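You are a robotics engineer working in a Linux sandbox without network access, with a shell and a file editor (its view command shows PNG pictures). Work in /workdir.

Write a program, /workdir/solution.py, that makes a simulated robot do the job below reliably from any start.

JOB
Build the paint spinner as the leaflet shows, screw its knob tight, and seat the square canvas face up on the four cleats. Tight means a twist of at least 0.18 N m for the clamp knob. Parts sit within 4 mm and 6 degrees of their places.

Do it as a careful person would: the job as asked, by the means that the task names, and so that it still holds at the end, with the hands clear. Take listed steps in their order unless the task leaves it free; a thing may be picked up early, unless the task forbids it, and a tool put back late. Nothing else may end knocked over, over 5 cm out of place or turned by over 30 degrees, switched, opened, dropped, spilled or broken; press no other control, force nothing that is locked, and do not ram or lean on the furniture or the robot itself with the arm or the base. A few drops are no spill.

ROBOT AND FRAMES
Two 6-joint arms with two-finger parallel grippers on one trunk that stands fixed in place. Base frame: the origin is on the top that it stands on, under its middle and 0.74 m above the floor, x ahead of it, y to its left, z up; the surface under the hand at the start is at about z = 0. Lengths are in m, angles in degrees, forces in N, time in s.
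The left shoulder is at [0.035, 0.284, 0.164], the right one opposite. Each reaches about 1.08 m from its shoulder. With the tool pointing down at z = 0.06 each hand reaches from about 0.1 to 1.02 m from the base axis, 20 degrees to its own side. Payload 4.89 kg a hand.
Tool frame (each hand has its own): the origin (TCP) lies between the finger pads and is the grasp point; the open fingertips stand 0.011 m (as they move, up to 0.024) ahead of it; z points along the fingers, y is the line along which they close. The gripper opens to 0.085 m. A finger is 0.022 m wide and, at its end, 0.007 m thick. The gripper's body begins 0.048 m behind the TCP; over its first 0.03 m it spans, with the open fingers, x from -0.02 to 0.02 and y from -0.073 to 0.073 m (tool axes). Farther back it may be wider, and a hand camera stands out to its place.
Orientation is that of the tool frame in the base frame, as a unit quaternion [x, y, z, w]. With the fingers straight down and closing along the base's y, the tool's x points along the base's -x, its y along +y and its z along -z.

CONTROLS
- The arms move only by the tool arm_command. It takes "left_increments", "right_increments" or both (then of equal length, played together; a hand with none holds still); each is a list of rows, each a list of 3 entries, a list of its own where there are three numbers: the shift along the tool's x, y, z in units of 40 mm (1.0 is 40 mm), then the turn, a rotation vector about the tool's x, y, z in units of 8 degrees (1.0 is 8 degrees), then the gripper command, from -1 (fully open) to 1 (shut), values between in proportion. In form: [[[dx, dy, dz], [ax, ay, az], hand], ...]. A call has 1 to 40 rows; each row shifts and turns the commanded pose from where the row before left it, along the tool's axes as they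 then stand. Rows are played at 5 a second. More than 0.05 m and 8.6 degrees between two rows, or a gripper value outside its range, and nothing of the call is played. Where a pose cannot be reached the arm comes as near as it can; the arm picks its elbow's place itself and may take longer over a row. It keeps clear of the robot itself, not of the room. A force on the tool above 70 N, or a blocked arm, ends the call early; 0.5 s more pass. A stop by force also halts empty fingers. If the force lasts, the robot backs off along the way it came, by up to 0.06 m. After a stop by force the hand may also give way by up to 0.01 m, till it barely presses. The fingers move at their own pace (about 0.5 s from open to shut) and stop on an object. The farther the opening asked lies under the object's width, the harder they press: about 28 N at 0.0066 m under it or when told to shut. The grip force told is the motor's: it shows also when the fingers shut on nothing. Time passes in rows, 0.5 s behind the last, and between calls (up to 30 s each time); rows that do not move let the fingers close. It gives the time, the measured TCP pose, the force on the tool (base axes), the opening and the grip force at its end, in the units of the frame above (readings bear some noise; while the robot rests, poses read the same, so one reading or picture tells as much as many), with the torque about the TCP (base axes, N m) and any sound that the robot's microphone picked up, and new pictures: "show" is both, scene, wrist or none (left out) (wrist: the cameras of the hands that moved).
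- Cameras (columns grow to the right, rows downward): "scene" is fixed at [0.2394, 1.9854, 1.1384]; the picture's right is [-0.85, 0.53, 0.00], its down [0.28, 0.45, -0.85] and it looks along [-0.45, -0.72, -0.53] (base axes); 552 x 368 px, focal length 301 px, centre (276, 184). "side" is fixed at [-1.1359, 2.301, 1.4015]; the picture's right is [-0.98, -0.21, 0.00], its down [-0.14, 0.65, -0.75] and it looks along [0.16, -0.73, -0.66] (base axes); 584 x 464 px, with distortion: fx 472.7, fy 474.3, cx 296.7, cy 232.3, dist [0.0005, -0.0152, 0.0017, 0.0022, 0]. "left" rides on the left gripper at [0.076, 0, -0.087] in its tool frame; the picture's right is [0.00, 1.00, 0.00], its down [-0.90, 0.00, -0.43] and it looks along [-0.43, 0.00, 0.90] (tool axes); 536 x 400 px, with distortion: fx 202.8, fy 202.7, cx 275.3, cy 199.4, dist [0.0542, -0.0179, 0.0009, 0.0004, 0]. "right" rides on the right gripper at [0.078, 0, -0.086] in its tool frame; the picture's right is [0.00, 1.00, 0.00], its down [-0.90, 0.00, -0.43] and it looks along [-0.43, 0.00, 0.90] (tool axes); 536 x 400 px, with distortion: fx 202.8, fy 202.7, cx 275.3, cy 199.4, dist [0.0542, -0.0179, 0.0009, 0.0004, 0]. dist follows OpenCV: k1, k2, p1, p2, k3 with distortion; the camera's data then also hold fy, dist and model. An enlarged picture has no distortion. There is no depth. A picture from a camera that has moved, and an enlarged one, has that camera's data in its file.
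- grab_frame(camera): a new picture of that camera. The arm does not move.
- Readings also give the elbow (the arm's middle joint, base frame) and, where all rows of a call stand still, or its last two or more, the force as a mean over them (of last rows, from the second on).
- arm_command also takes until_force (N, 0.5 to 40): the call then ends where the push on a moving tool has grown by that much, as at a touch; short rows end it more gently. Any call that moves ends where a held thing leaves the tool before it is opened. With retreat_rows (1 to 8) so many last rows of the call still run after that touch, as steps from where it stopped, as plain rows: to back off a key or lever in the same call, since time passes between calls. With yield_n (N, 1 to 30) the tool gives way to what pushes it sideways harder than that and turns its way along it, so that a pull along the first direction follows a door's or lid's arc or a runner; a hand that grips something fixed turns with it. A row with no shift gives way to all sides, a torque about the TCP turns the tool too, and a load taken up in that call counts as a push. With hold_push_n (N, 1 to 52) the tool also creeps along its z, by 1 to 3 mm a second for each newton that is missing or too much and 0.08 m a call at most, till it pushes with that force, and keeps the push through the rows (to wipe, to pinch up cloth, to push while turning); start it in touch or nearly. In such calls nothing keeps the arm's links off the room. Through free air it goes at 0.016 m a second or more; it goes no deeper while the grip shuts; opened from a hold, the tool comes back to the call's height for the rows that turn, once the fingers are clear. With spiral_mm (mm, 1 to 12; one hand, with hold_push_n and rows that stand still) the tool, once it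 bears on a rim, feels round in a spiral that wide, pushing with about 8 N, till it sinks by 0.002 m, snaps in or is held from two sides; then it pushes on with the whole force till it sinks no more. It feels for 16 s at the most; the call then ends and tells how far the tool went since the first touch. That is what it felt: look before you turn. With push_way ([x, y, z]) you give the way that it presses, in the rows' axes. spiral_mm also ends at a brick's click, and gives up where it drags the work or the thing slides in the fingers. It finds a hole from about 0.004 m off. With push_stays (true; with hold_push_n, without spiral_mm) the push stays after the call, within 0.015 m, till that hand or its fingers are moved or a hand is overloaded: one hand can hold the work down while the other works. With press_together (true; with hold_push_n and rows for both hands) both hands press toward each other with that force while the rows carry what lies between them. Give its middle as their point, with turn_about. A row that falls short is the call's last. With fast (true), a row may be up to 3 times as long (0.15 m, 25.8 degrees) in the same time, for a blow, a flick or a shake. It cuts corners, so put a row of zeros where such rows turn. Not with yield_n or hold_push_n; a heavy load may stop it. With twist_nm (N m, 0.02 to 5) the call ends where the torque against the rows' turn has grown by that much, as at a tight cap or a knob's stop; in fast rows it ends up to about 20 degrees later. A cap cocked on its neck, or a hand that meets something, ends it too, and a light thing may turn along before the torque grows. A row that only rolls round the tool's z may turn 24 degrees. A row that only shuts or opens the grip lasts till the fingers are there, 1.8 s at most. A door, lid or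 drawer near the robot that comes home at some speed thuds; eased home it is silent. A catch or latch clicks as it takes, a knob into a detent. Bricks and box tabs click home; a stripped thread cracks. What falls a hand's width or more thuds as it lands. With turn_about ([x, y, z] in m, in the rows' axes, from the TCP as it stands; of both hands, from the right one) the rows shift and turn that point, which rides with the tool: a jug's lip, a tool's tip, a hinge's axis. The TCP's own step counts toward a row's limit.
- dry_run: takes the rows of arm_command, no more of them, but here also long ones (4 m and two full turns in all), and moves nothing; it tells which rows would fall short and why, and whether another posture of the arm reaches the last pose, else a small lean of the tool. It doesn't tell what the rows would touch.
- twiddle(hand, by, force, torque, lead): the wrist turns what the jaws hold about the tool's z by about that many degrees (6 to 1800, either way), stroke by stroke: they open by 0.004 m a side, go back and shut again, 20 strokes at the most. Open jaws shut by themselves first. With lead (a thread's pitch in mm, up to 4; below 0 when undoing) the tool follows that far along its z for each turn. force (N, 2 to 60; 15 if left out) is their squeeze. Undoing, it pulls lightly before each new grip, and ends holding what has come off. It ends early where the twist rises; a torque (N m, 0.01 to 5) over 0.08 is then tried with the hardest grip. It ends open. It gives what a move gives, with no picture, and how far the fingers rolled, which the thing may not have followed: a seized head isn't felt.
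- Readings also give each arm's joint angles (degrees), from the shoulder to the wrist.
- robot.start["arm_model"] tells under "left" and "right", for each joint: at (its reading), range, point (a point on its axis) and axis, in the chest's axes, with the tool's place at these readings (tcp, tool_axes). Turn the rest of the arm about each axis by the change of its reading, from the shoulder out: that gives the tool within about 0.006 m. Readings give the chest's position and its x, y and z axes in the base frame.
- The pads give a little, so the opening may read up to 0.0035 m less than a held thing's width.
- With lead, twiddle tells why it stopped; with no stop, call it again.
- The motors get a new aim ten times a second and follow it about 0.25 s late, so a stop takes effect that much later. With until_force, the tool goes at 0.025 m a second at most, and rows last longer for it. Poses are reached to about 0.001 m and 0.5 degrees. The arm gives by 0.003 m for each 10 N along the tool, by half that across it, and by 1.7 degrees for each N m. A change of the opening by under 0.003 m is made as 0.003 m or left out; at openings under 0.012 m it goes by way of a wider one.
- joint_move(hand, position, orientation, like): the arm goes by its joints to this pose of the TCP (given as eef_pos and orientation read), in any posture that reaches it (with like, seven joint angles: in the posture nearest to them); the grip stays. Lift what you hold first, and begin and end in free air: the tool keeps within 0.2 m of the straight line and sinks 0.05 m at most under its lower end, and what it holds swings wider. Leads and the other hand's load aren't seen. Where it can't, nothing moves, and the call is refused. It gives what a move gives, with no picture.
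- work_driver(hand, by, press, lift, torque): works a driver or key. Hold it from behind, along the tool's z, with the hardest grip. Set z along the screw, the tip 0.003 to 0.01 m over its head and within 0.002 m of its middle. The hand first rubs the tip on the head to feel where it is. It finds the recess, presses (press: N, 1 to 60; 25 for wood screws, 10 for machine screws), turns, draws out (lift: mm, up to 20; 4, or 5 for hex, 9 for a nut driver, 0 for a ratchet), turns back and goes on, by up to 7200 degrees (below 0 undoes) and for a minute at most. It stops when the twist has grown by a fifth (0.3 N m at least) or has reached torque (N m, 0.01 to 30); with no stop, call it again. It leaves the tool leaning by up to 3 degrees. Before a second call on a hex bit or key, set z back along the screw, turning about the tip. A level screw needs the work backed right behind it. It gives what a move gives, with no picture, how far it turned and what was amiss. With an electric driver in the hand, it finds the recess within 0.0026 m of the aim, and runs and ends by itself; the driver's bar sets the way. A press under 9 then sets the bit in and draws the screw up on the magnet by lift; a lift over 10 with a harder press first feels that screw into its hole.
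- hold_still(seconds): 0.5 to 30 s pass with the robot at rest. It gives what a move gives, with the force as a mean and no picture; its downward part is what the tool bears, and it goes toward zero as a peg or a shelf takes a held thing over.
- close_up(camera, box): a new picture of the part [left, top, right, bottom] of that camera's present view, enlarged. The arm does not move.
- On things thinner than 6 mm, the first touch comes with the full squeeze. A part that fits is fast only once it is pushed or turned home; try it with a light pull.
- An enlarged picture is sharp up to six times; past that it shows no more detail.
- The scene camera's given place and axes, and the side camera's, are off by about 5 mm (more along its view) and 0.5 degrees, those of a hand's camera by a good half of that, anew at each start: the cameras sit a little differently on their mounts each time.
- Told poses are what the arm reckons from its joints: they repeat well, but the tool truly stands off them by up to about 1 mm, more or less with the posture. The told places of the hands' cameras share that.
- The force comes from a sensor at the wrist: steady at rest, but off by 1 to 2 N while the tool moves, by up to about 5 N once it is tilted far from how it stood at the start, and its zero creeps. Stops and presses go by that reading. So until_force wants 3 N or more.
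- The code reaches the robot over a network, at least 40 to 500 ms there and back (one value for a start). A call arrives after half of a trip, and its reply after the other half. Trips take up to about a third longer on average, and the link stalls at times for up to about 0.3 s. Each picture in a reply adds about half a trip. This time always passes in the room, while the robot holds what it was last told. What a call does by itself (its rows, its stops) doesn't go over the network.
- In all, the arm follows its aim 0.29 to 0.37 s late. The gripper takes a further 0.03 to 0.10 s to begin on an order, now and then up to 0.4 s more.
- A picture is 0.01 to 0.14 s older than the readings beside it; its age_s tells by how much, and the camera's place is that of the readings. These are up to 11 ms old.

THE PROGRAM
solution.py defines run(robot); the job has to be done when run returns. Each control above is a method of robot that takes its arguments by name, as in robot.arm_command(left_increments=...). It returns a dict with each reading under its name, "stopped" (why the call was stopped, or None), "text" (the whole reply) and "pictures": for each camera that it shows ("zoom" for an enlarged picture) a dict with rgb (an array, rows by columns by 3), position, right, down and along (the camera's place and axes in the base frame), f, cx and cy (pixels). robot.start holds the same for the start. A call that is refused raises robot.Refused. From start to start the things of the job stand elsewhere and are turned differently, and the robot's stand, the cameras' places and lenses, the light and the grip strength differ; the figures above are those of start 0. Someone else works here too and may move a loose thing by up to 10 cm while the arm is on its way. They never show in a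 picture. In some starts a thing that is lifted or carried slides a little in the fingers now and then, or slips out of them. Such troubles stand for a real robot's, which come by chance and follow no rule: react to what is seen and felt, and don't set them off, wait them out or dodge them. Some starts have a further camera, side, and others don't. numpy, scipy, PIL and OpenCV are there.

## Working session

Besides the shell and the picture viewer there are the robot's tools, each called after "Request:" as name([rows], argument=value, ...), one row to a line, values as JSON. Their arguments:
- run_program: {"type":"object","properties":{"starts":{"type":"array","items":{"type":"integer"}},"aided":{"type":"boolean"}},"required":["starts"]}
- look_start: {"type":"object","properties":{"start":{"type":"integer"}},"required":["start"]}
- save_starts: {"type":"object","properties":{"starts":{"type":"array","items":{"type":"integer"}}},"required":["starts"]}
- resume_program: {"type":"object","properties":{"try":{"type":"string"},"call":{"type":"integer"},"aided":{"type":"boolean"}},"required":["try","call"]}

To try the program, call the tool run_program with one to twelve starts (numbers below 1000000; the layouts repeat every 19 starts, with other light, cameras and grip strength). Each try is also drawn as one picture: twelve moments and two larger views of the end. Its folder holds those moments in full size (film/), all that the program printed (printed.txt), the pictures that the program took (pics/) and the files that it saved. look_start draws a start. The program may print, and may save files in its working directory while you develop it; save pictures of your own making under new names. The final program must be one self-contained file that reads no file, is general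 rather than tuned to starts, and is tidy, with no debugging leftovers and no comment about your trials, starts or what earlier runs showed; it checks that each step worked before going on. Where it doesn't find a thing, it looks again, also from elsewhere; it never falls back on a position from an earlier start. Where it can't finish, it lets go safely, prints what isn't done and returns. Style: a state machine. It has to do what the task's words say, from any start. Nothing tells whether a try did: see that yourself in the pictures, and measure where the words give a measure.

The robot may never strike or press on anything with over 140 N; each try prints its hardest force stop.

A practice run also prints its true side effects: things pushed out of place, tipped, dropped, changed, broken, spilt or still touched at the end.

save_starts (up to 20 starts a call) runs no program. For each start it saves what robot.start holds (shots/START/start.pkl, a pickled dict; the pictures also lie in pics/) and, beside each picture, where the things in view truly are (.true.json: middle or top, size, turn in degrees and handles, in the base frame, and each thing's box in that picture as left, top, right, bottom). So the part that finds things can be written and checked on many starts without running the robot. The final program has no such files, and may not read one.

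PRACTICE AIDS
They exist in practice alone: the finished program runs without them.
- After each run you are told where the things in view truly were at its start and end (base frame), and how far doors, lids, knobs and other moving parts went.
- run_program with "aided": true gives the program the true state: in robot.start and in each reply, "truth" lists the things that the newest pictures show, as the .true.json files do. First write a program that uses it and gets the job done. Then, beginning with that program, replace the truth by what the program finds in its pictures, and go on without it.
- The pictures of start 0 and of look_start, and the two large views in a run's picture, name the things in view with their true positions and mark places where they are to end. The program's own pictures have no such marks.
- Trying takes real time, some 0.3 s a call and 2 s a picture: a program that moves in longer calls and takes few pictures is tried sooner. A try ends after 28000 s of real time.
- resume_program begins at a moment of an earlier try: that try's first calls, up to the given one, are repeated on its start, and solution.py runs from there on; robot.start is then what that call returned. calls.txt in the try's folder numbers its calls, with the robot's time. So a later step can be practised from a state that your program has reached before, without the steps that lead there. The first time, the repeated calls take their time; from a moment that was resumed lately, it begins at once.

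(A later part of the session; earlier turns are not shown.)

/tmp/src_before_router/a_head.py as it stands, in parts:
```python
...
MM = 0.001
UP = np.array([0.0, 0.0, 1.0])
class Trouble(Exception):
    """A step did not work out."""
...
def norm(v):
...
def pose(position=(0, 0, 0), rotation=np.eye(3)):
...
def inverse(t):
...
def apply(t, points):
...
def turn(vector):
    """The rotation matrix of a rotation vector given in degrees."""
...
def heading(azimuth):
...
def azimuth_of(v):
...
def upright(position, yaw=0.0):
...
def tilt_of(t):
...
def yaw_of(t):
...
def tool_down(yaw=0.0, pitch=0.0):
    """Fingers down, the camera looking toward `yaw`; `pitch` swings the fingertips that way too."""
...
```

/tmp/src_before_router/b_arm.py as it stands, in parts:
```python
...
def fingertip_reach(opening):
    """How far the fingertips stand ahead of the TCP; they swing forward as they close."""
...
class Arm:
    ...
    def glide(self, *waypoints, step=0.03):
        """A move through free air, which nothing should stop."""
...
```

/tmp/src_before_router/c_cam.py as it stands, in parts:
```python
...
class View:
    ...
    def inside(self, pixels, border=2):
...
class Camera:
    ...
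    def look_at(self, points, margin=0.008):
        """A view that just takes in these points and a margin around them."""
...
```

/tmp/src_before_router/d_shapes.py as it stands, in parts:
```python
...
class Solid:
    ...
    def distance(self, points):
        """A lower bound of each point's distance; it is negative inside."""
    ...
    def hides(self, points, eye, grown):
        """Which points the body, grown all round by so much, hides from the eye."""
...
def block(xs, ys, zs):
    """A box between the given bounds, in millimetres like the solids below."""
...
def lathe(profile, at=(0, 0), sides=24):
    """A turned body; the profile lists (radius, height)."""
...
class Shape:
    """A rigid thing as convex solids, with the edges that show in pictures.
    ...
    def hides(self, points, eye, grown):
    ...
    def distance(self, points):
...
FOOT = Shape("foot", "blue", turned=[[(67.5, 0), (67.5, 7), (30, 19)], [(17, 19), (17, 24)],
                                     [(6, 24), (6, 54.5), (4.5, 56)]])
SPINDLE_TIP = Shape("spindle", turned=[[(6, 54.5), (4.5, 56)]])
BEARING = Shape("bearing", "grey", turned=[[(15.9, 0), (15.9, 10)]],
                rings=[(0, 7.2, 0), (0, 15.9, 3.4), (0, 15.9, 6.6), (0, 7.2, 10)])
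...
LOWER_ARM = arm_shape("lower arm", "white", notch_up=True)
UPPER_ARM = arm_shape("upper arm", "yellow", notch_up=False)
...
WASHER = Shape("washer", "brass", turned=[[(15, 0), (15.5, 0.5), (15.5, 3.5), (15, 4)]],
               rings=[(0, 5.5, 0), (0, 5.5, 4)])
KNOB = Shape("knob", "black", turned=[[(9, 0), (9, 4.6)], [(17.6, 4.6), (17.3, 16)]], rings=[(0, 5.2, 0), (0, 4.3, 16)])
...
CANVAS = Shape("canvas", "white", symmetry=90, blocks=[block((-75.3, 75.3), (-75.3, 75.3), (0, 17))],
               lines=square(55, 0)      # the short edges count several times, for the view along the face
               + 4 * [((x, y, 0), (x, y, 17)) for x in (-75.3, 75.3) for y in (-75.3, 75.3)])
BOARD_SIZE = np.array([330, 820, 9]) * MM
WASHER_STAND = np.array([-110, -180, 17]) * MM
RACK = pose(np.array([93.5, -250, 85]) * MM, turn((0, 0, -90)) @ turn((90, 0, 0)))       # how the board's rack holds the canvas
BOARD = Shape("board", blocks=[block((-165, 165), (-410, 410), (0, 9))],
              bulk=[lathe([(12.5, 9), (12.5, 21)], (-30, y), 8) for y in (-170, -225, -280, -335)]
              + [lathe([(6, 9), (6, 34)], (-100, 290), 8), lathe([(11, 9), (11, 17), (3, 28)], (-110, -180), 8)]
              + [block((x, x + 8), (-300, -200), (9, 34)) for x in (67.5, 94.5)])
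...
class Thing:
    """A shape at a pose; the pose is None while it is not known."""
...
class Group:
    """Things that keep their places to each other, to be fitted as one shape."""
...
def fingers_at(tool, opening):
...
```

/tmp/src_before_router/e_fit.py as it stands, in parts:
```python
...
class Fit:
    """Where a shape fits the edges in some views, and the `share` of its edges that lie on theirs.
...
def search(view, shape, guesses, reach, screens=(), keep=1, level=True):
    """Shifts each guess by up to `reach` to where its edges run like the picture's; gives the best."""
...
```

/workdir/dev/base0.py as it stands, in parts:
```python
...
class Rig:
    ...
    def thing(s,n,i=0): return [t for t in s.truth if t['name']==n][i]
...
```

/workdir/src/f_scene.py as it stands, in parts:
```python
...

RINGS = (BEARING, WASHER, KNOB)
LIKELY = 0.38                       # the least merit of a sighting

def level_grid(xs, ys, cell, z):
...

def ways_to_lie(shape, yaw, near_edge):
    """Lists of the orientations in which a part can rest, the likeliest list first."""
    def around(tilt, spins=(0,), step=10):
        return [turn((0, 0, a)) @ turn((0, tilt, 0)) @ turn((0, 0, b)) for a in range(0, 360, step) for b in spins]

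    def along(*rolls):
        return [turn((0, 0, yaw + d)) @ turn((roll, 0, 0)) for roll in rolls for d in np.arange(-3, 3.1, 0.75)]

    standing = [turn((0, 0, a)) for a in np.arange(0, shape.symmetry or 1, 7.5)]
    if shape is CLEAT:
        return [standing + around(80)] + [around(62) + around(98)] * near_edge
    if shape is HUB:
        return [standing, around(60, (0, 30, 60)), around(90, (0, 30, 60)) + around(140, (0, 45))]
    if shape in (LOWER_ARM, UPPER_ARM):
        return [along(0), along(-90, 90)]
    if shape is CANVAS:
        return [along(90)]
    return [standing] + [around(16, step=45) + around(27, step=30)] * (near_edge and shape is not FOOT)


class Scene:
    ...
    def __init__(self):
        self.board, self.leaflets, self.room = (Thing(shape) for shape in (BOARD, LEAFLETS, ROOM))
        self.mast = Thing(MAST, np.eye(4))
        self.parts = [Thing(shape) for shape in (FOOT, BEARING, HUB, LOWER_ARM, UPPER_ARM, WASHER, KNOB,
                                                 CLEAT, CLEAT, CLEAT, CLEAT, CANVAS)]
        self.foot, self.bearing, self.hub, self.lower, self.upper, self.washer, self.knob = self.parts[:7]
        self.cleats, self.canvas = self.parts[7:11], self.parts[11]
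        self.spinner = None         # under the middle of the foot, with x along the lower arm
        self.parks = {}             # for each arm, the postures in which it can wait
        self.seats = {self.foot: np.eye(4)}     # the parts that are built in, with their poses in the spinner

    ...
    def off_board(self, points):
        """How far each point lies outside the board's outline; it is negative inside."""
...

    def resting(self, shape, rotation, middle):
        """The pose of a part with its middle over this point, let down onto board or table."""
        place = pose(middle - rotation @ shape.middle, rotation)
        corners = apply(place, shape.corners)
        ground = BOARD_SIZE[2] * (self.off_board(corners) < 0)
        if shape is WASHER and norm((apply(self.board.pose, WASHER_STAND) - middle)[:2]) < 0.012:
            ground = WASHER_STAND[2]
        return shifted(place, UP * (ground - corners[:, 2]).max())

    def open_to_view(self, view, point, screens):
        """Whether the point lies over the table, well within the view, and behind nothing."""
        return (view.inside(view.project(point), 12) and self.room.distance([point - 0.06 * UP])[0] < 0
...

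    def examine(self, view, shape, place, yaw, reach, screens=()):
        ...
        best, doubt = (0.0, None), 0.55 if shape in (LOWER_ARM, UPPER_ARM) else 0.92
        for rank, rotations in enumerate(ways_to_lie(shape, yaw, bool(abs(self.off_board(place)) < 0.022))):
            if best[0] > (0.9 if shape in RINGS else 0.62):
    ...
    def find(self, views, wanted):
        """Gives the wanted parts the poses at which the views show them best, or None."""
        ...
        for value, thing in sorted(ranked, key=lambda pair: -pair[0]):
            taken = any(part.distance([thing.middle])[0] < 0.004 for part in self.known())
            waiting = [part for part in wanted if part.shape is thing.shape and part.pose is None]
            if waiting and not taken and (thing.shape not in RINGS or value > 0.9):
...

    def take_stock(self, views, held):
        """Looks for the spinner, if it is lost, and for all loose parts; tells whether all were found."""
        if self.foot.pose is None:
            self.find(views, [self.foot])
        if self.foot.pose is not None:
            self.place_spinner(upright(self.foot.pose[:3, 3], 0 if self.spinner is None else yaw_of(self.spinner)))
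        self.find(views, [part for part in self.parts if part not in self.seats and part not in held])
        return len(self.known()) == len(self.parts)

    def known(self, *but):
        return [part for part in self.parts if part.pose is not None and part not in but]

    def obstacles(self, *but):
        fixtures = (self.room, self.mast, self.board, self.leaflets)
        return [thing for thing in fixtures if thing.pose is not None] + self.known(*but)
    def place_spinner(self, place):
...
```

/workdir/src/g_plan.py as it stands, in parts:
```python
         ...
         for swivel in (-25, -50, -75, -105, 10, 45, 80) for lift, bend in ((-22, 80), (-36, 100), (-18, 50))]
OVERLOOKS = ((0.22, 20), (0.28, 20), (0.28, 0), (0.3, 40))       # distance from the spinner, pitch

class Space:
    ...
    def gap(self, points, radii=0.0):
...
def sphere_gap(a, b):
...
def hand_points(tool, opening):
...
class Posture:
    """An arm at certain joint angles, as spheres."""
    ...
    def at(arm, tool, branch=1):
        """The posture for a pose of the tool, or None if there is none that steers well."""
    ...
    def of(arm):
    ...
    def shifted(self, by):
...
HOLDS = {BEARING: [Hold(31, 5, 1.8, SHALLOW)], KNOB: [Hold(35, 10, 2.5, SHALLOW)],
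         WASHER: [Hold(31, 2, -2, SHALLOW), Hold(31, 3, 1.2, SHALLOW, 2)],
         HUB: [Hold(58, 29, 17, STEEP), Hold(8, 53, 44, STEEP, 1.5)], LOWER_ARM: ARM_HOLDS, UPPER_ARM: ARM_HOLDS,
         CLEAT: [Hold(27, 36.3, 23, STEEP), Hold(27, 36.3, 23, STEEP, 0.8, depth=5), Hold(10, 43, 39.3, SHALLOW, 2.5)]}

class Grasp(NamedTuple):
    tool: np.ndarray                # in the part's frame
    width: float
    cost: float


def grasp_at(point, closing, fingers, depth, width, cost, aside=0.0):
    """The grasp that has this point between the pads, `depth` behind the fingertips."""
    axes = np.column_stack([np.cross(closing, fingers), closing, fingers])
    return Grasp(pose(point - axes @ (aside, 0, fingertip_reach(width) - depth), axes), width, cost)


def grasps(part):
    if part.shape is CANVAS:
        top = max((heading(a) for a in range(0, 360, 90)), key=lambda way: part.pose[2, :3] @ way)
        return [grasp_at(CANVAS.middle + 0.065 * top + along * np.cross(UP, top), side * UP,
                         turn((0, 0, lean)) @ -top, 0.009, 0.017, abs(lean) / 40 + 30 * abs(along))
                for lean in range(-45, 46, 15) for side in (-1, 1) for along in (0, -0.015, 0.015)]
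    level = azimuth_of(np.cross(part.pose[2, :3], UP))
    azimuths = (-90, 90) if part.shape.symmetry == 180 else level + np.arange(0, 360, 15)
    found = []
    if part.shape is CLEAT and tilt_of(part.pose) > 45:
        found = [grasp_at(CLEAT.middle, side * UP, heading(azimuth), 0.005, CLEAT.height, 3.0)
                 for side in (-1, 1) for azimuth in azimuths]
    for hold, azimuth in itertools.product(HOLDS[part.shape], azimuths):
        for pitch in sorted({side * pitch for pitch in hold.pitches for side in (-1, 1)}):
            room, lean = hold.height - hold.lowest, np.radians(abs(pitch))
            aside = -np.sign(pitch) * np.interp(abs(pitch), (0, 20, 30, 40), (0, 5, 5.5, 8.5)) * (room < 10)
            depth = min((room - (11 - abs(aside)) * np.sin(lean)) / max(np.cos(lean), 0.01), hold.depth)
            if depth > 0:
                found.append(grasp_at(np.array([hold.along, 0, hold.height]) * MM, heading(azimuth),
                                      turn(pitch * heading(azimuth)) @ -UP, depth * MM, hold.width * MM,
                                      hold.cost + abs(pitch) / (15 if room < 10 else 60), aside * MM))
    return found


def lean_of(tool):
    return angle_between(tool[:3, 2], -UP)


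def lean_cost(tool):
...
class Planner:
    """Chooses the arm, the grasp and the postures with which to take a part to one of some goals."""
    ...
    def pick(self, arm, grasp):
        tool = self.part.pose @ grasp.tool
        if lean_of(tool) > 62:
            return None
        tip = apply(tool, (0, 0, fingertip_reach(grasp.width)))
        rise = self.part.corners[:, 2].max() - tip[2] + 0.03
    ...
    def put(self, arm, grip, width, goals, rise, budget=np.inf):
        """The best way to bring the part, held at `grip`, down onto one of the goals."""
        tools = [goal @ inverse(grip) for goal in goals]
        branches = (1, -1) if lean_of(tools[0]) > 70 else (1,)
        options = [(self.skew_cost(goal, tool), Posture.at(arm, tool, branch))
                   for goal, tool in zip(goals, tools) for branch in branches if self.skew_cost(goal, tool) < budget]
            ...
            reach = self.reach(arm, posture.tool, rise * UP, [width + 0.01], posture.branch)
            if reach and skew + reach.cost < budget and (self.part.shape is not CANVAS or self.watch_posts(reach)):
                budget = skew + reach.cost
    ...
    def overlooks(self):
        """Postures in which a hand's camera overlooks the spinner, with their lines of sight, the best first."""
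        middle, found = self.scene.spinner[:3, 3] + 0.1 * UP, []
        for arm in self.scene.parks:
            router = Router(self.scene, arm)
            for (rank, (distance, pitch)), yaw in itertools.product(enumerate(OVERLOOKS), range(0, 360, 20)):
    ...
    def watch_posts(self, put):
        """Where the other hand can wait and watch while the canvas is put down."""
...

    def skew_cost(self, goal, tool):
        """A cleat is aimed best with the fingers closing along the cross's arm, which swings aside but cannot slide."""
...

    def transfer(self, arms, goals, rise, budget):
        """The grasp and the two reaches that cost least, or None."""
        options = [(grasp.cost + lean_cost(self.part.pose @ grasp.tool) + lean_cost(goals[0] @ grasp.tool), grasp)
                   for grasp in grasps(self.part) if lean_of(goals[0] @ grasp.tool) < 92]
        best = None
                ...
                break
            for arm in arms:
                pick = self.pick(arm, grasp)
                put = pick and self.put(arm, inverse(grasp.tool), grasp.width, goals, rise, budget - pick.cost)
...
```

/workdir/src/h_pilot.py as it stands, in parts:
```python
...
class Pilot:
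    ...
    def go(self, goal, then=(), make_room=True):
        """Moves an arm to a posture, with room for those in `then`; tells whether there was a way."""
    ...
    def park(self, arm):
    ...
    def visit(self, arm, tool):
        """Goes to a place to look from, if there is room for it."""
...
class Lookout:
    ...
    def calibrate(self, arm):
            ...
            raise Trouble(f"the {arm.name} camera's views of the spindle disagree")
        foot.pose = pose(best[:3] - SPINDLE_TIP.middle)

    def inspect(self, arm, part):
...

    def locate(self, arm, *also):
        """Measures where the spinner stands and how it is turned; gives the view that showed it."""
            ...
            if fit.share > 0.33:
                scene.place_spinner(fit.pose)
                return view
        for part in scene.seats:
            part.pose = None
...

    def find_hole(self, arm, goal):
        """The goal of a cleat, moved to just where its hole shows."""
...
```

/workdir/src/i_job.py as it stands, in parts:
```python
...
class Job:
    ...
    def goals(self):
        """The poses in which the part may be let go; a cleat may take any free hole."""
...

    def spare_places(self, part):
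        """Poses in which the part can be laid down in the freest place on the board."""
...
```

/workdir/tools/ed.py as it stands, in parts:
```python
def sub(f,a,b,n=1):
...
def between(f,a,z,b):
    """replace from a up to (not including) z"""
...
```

View /tmp/m.png

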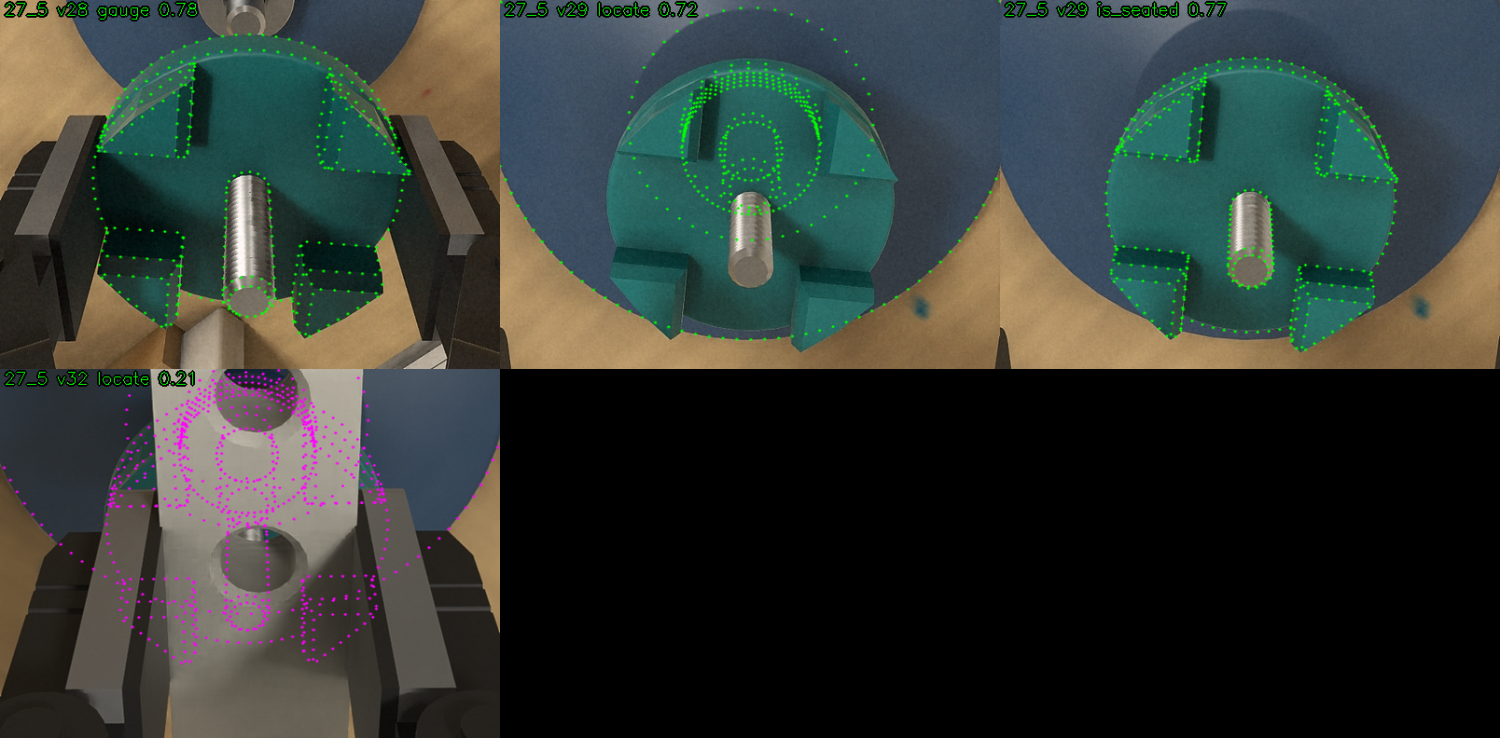

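```bash
cd /workdir && PYTHONPATH=tools python3 - <<'E'
from ed import *
f='src/g_plan.py'
between(f,'class Grasp(NamedTuple):','def lean_of(tool):','''class Grasp(NamedTuple):
    tool: np.ndarray                # in the part's frame
    width: float
    cost: float
    leeway: float = 0.003           # by how much the fingers may close otherwise than to the width


def grasp_at(point, closing, fingers, depth, width, cost, aside=0.0):
    """The grasp that has this point between the pads, `depth` behind the fingertips."""
    axes = np.column_stack([np.cross(closing, fingers), closing, fingers])
    return Grasp(pose(point - axes @ (aside, 0, fingertip_reach(width) - depth), axes), width, cost)


def corner_offset(pitch):
    """Leaning fingers hold a low thing so far off their middle, toward their lowest corner."""
    return -np.sign(pitch) * np.interp(abs(pitch), (0, 20, 30, 40), (0, 5, 5.5, 8.5))


def grasps(part):
    """The grasps in which a part keeps its pose as the fingers close."""
    if part.shape is CANVAS:
        top = max((heading(a) for a in range(0, 360, 90)), key=lambda way: part.pose[2, :3] @ way)
        return [grasp_at(CANVAS.middle + 0.065 * top + along * np.cross(UP, top), side * UP,
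                         turn((0, 0, lean)) @ -top, 0.009, 0.017, abs(lean) / 40 + 30 * abs(along))
                for lean in range(-45, 46, 15) for side in (-1, 1) for along in (0, -0.015, 0.015)]
    level = azimuth_of(np.cross(part.pose[2, :3], UP))
    azimuths = (-90, 90) if part.shape in ARMS else level + np.arange(0, 360, 15)
    found = []
    for hold, azimuth in itertools.product(HOLDS[part.shape], azimuths):
        for pitch in sorted({side * pitch for pitch in hold.pitches for side in (-1, 1)}):
            room, lean = hold.height - hold.lowest, np.radians(abs(pitch))
            aside = corner_offset(pitch) * (room < 10)
            depth = min((room - (11 - abs(aside)) * np.sin(lean)) / max(np.cos(lean), 0.01), hold.depth)
            if depth > 0:
                found.append(grasp_at(np.array([hold.along, 0, hold.height]) * MM, heading(azimuth),
                                      turn(pitch * heading(azimuth)) @ -UP, depth * MM, hold.width * MM,
                                      hold.cost + abs(pitch) / (15 if room < 10 else 60), aside * MM))
    return found


def pinches(part):
    """Rough grasps from any side, close to the ground, good for moving a part out of a tight spot."""
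    azimuths = yaw_of(part.pose) + np.arange(0, 360, 180 if part.shape in ARMS else 20)
    found = []
    for azimuth, pitch, roll in itertools.product(azimuths, range(-45, 46, 15), (0, -12, 12)):
        axes = turn(roll * heading(azimuth)) @ tool_down(azimuth, pitch)
        across = (part.corners - part.middle) @ axes[:, 1]
        grasp = grasp_at(part.middle + axes[:, 1] * (across.max() + across.min()) / 2, axes[:, 1], axes[:, 2], 0,
                         np.ptp(across), abs(roll) / 6 + 50 * np.ptp(across), corner_offset(pitch) * MM)
        lowest = min(fingers_at(grasp.tool, grasp.width + spare).corners[:, 2].min() for spare in (-0.015, 0.009))
        tool = shifted(grasp.tool, UP * (part.corners[:, 2].min() + 0.002 - lowest))
        found.append(grasp._replace(tool=inverse(part.pose) @ tool, leeway=grasp.width - 0.007))
    return [grasp for grasp in found if grasp.width < 0.075]


''')
sub(f,"""        if lean_of(tool) > 62:
            return None
""","""        if lean_of(tool) > 62 or not Posture.at(arm, tool) or self.fixed.gap(hand_points(tool, grasp.width)) < 0.3 * MM:
            return None
""")
sub(f,"(self.part.shape is not CANVAS or self.watch_posts(reach)):","(lean_of(posture.tool) < 70 or self.suits_canvas(reach)):")
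sub(f,'''    def skew_cost(self, goal, tool):''','''    def suits_canvas(self, put):
        """Whether the other hand can watch, and this one can draw back sideways once it has let go."""
        tool = put.there.tool @ pose(-SIDEWAYS_EXIT * UP)
        return self.watch_posts(put) and self.reach(put.there.arm, tool, 0.04 * UP, [put.opening], put.there.branch)

    def skew_cost(self, goal, tool):''')
sub(f,"(lean_of(posture.tool) < 70 or self.suits_canvas(reach)):","(not level_canvas or self.suits_canvas(reach)):")
sub(f,"""        branches = (1, -1) if lean_of(tools[0]) > 70 else (1,)
""","""        level_canvas = self.part.shape is CANVAS and tilt_of(goals[0]) < 45
        branches = (1, -1) if level_canvas else (1,)
""")
sub(f,"OVERLOOKS = ","SIDEWAYS_EXIT = 0.035               # how far the fingers draw back off the canvas before they rise\nOVERLOOKS = ")
sub(f,"def transfer(self, arms, goals, rise, budget):","def transfer(self, choice, goals, rise, budget):")
sub(f,"for grasp in grasps(self.part) if lean_of(goals[0] @ grasp.tool) < 92]","for grasp in choice if goals and lean_of(goals[0] @ grasp.tool) < 92]")
sub(f,"""            for arm in arms:
                pick""","""            for arm in self.scene.parks:
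                pick""")
sub(f,'"""The grasp and the two reaches that cost least, or None."""','"""The grasp of this choice and the two reaches that cost least, or None."""')

f='src/f_scene.py'
sub(f,"RINGS = (BEARING, WASHER, KNOB)\n","RINGS, ARMS = (BEARING, WASHER, KNOB), (LOWER_ARM, UPPER_ARM)\n")
sub(f,"shape in (LOWER_ARM, UPPER_ARM)","shape in ARMS",0)
between(f,"    def resting(self, shape, rotation, middle):","    def open_to_view",'''    def off_foot(self, points):
        """How far each point lies outside the foot's rim; it is negative inside."""
        middle = (np.inf, 0) if self.foot.pose is None else self.foot.pose[:2, 3]
        return np.linalg.norm(points[..., :2] - middle, axis=-1) - 0.0675

    def resting(self, shape, rotation, middle):
        """The pose of a part with its middle over this point, let down onto the table, the board or the foot."""
        place = pose(middle - rotation @ shape.middle, rotation)
        corners = apply(place, shape.corners)
        ground = BOARD_SIZE[2] * (self.off_board(corners) < 0)
        if shape is not FOOT:
            ground += np.interp(self.off_foot(corners), (-0.0375, 0), (0.019, 0.007), right=0)
        if shape is WASHER and norm((apply(self.board.pose, WASHER_STAND) - middle)[:2]) < 0.012:
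            ground = WASHER_STAND[2]
        return shifted(place, UP * (ground - corners[:, 2]).max())

''')
sub(f,"""        for rank, rotations in enumerate(ways_to_lie(shape, yaw, bool(abs(self.off_board(place)) < 0.022))):""",
"""        uneven = bool(abs(self.off_board(place)) < 0.022 or self.off_foot(place) < 0.02)
        for rank, rotations in enumerate(ways_to_lie(shape, yaw, uneven)):""")
sub(f,"near_edge","uneven",0)
sub(f,"""            taken = any(part.distance([thing.middle])[0] < 0.004 for part in self.known())
""","""            taken = any(part.distance([thing.middle])[0] < 0.004 for part in self.known() + [Thing(BUSHES, self.board.pose)])
""")
sub(f,'''    def known(self, *but):''','''    def spare_places(self, part, attitude):
        """Poses in which the part, in this attitude, can be laid down in the freest place on the board."""
        spots = apply(self.board.pose, level_grid((-0.09, 0.06), (-0.3, 0.31), 0.02, 0.03).reshape(-1, 3))
        pegs = [apply(self.board.pose, solid.corners) for solid in BOARD.solids[1:]]
        others = np.vstack(pegs + [apply(thing.pose, thing.shape.skin) for thing in self.known(part)])[:, :2]
        room = np.minimum(cdist(spots[:, :2], others).min(1), 0.12)
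        spot = spots[np.argmax(room - 0.1 * np.hypot(spots[:, 0] - 0.33, spots[:, 1]))]
        places = [self.resting(part.shape, turn((0, 0, yaw)) @ attitude, spot) for yaw in range(0, 360, 20)]
        return [place for place in places if cdist(apply(place, part.shape.skin)[:, :2], others).min() > 0.01]

    def known(self, *but):''')
f='src/d_shapes.py'
sub(f,'''BOARD = Shape("board", blocks=[block((-165, 165), (-410, 410), (0, 9))],
              bulk=[lathe([(12.5, 9), (12.5, 21)], (-30, y), 8) for y in (-170, -225, -280, -335)]
''','''BUSHES = Shape("bushes", bulk=[lathe([(12.5, 9), (12.5, 21)], (-30, y), 8) for y in (-170, -225, -280, -335)])
BOARD = Shape("board", blocks=[block((-165, 165), (-410, 410), (0, 9))], bulk=BUSHES.solids
''')

f='src/h_pilot.py'
between(f,"    def locate(self, arm, *also):","    def find_hole(self, arm, goal):",'''    def peek(self, arm, group, points):
        """A view of these points, from a little aside if the hand or its load would hide the group."""
        def shown(tool):
            eye = apply(tool, arm.camera.mount[:3, 3])
            outline = apply(self.scene.spinner, group.outline(apply(inverse(self.scene.spinner), eye))[0])
            screens = fingers_at(tool, arm.width), Thing(arm.load.shape, tool @ arm.grip)
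            return 1 - np.any([screen.hides(outline, eye) for screen in screens], axis=0).mean()

        here = arm.aim
        if arm.load and shown(here) < 0.3:
            asides = [shifted(here, 0.07 * heading(azimuth)) for azimuth in range(0, 360, 45)]
            if any(self.pilot.visit(arm, aside) for aside in sorted(asides, key=shown)[:3:-1]):
                view = arm.camera.look_at(points, 0.003)
                arm.glide(here)
                return view
        return arm.camera.look_at(points, 0.003)

    def locate(self, arm, *also):
        """Measures where the spinner stands and how it is turned; gives the view that showed it."""
        scene = self.scene
        parts = [part for part in scene.seats if part not in (scene.foot, scene.bearing)] or list(scene.seats)
        group = Group([Thing(part.shape, scene.seats[part]) for part in parts])
        radius, top = (0.08, 0.035) if scene.lower in parts else (0.03, 0.025)
        ring = [radius * heading(a) + (group.middle[2] + z) * UP for a in range(0, 360, 45) for z in (-0.005, top)]
        view = self.peek(arm, group, np.vstack([apply(scene.spinner, ring)] + [thing.corners for thing in also]))
        screens = scene.known(*parts) + list(also)
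        for reach, yaws in ((0.006, range(-6, 7, 2)), (0.03, range(-45, 45, 3)), (0.01, range(-180, 180, 3))):
            guesses = [upright(scene.spinner[:3, 3], yaw_of(scene.spinner) + yaw) for yaw in yaws]
            guess = search(view, group, guesses if scene.hub in parts else [scene.spinner], reach, screens)[0]
            fit = Fit([view], group, guess, (0.003, 0.003, 0, 0, 0, 3 * (scene.hub in parts)), screens)
            if fit.share > 0.33:
                scene.place_spinner(fit.pose)
                return view
        scene.lost = True
        raise Trouble("the spinner is not where it was")

    def overlook(self, skip):
        """Brings an empty hand to where it overlooks the spinner, passing over the best few places."""
        for posture, sight in Planner(self.scene, None).overlooks[skip::3]:
            if not posture.arm.load and self.pilot.go(posture):
                if sphere_gap(sight, Posture.of(posture.arm.other).spheres) > 0 or self.pilot.park(posture.arm.other):
                    return posture.arm
        raise Trouble("no hand finds a place from which to overlook the spinner")

''')
f='src/f_scene.py'
between(f,"    def take_stock(self, views, held):","    def spare_places",'''    def take_stock(self, views, held):
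        """Looks for the spinner, if it is lost, and for all loose parts; tells whether all were found."""
        if self.lost:
            for part in self.seats:
                part.pose = None
            self.find(views, [self.foot])
            self.lost = self.foot.pose is None
            if not self.lost:
                self.spinner = upright(self.foot.pose[:3, 3], yaw_of(self.spinner))
            self.place_spinner(self.spinner)
        self.find(views, [part for part in self.parts if part not in self.seats and part not in held])
        return len(self.known()) == len(self.parts) and not self.lost

''')
sub(f,"""        self.parks = {} ""","""        self.lost = False           # whether the spinner has to be looked for anew
        self.parks = {} """)
sub('src/h_pilot.py',"        foot.pose = pose(best[:3] - SPINDLE_TIP.middle)\n","        self.scene.place_spinner(pose(best[:3] - SPINDLE_TIP.middle))\n")
sub('src/h_pilot.py',"""                scene.place_spinner(fit.pose)
                return view
""","""                scene.lost = False
                scene.place_spinner(fit.pose)
                return view
""")
E
grep -h "is_seated" runs/02[67]*/log.txt | cut -c1-150 | awk '{print $4,$5,$6,$7,$8,$9,$10,$11,$12,$13,$14,$15,$16,$17,$18,$19}' | sort -k3,3 | sed 's/\[[^|]*|//' | tr '\n' ';' | cut -c1-3500
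```

```text
0.74 True bearing  err [-0.3 -0.4 -0.2] t0 y-123.0 ;0.87 True bearing  err [-0.2 -1.6 0.4] t180 y99.0 ;0.89 True bearing  err [-0.5 -0.6 0.8] t0 y114.0 ;0.89 True bearing  err [-1.1 -0.5 1. ] t0;0.89 True bearing  err [-1.2 -0. 0.3] t0 y28.0 ;0.90 True bearing  err [-0.4 1.1 0.1] t0 y84.0 ;0.91 True bearing  err [0.1 0.7 0.5] t0 y-148.0 ;0.71 True canvas  err [-0.1 0.3 -0.8] t0 y-165.0 ;0.78 True canvas  err [ 0.7 -2.2 0.8] t0 y-172.0;0.81 True canvas  err [ 0.3 -0.4 -0.1] t0 y17.0;0.84 True canvas  err [1.3 1.7 0.6] t0 y179.0 ;0.71 True cleat  err [ 0.7 -1.1 -0. ];0.74 True cleat  err [-0.1 -0.5 -0.4] t0 y-103.0 ;0.76 True cleat  err [ 0. -1.4 0.5] t0 y9.0;0.77 True cleat  err [-0.7 0.7 1.7] t0 y113.0;0.79 True cleat  err [-0.1 -1. 0.7] t0 y-155.0 ;0.79 True cleat  err [-0.9 -0.1 0.1] t0 y-163.0 ;0.80 True cleat  err [0.2 0.4 0.2] t0 y34.0 ;0.82 True cleat  err [-0.2 -0.1 0.1] t0 y-171.0 ;0.82 True cleat  err [-0.8 -0.3 0.6] t0 y71.0 ;0.82 True cleat  err [-0.3 0.5 0.8] t0 y-81.0 ;0.83 True cleat  err [-0.9 0.7 0.4] t0 y-31.0 ;0.83 True cleat  err [-0.6 1.4 0.9] t0 y-35.0 ;0.84 True cleat  err [0.9 0.4 0.5] t0 y-106.0 ;0.85 True cleat  err [ 0.6 -0.2 0.6] t0 y-159.0;0.86 True cleat  err [0.6 0.5 0.1] t0 y-9.0 ;0.92 True cleat  err [ 0.4 -0. 0.6] t0 y9.0;0.71 True hub  err [-0.4 -0.3 -0.8] t0 y60.0 ;0.75 True hub  err [ 0.1 0.4 -0.5] t0 y150.0;0.76 True hub  err [ 0.3 -1.4 -0.2] t0 y-130.0;0.76 True hub  err [ 0.4 0.2 -0.8] t0 y50.0;0.77 True hub  err [-0.1 0.3 -0.7] t0 y38.0 ;0.77 True hub  err [-0.5 -0.1 -0.9] t0 y65.0 ;0.78 True hub  err [ 0.4 0.7 -0.8] t0 y-45.0;0.71 True knob  err [-0.4 -0.5 0.8] t0 y-34.0 ;0.74 True knob  err [-0.2 0. 0.3] t0 y8.0 ;0.75 True knob  err [-0.3 -2. 1.5] t0 y134.0 ;0.78 True knob  err [-0.1 0.3 0.9] t0 y129.0 ;0.78 True knob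  err [-0.7 -1.2 1.1] t0 y-13.0 ;0.79 True knob  err [ 0.6 -1.2 0.4] t0 y110.0;0.80 True knob  err [0.1 0.1 0.9] t0 y42.0 ;0.81 True knob  err [-0.4 -0.2 0.6] t0 y65.0 ;0.83 True knob  err [-0.5 0.4 0.8] t0 y29.0 ;0.83 True knob  err [-0.2 0.2 1.8] t0 y174.0 ;0.84 True knob  err [0.4 0.8 0.8] t0 y152.0 ;0.64 True lower arm  err [-0.2 -2. 2.2] t0 y-125.0;0.64 True lower arm  err [0.2 0.3 3. ];0.67 True lower arm  err [0.3 0. 1.5] t0 y-123.0;0.67 True lower arm  err [1.1 0.2 2.4] t0 y50.0;0.67 True lower arm  err [-0.6 -0.6 2.3] t0 y-115.0;0.68 True lower arm  err [1. 0.8 0.9] t0 y-142.0;0.69 True lower arm  err [-0. 0.4 1.5] t0 y-146.0;0.69 True upper arm  err [-0.4 -0.9 -0.4] t0 y-24.0;0.73 True upper arm  err [ 0.3 -0.2 -0.;0.77 True upper arm  err [ 0.3 0.5 -0.3] t0;0.77 True upper arm  err [ 0. -0. 0.4] t0;0.78 True upper arm  err [ 1.5 -0.6 -0.;0.79 True upper arm  err [-0. 0.8 1.2] t0 y-51.0;0.77 True washer  err [ 0.3 -1.1 -1.3] t0 y-97.0;0.79 True washer  err [-1. -0. 0.6] t0 y-138.0 ;0.83 True washer  err [ 1. -0.4 -0.4] t0 y-38.0;0.83 True washer  err [ 0.6 -0.8 -0.2] t0 y-43.0;0.84 True washer  err [-0.7 0.6 0.7] t0 y-53.0 ;0.84 True washer  err [0.5 0.7 0.3] t0 y-119.0 ;
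```

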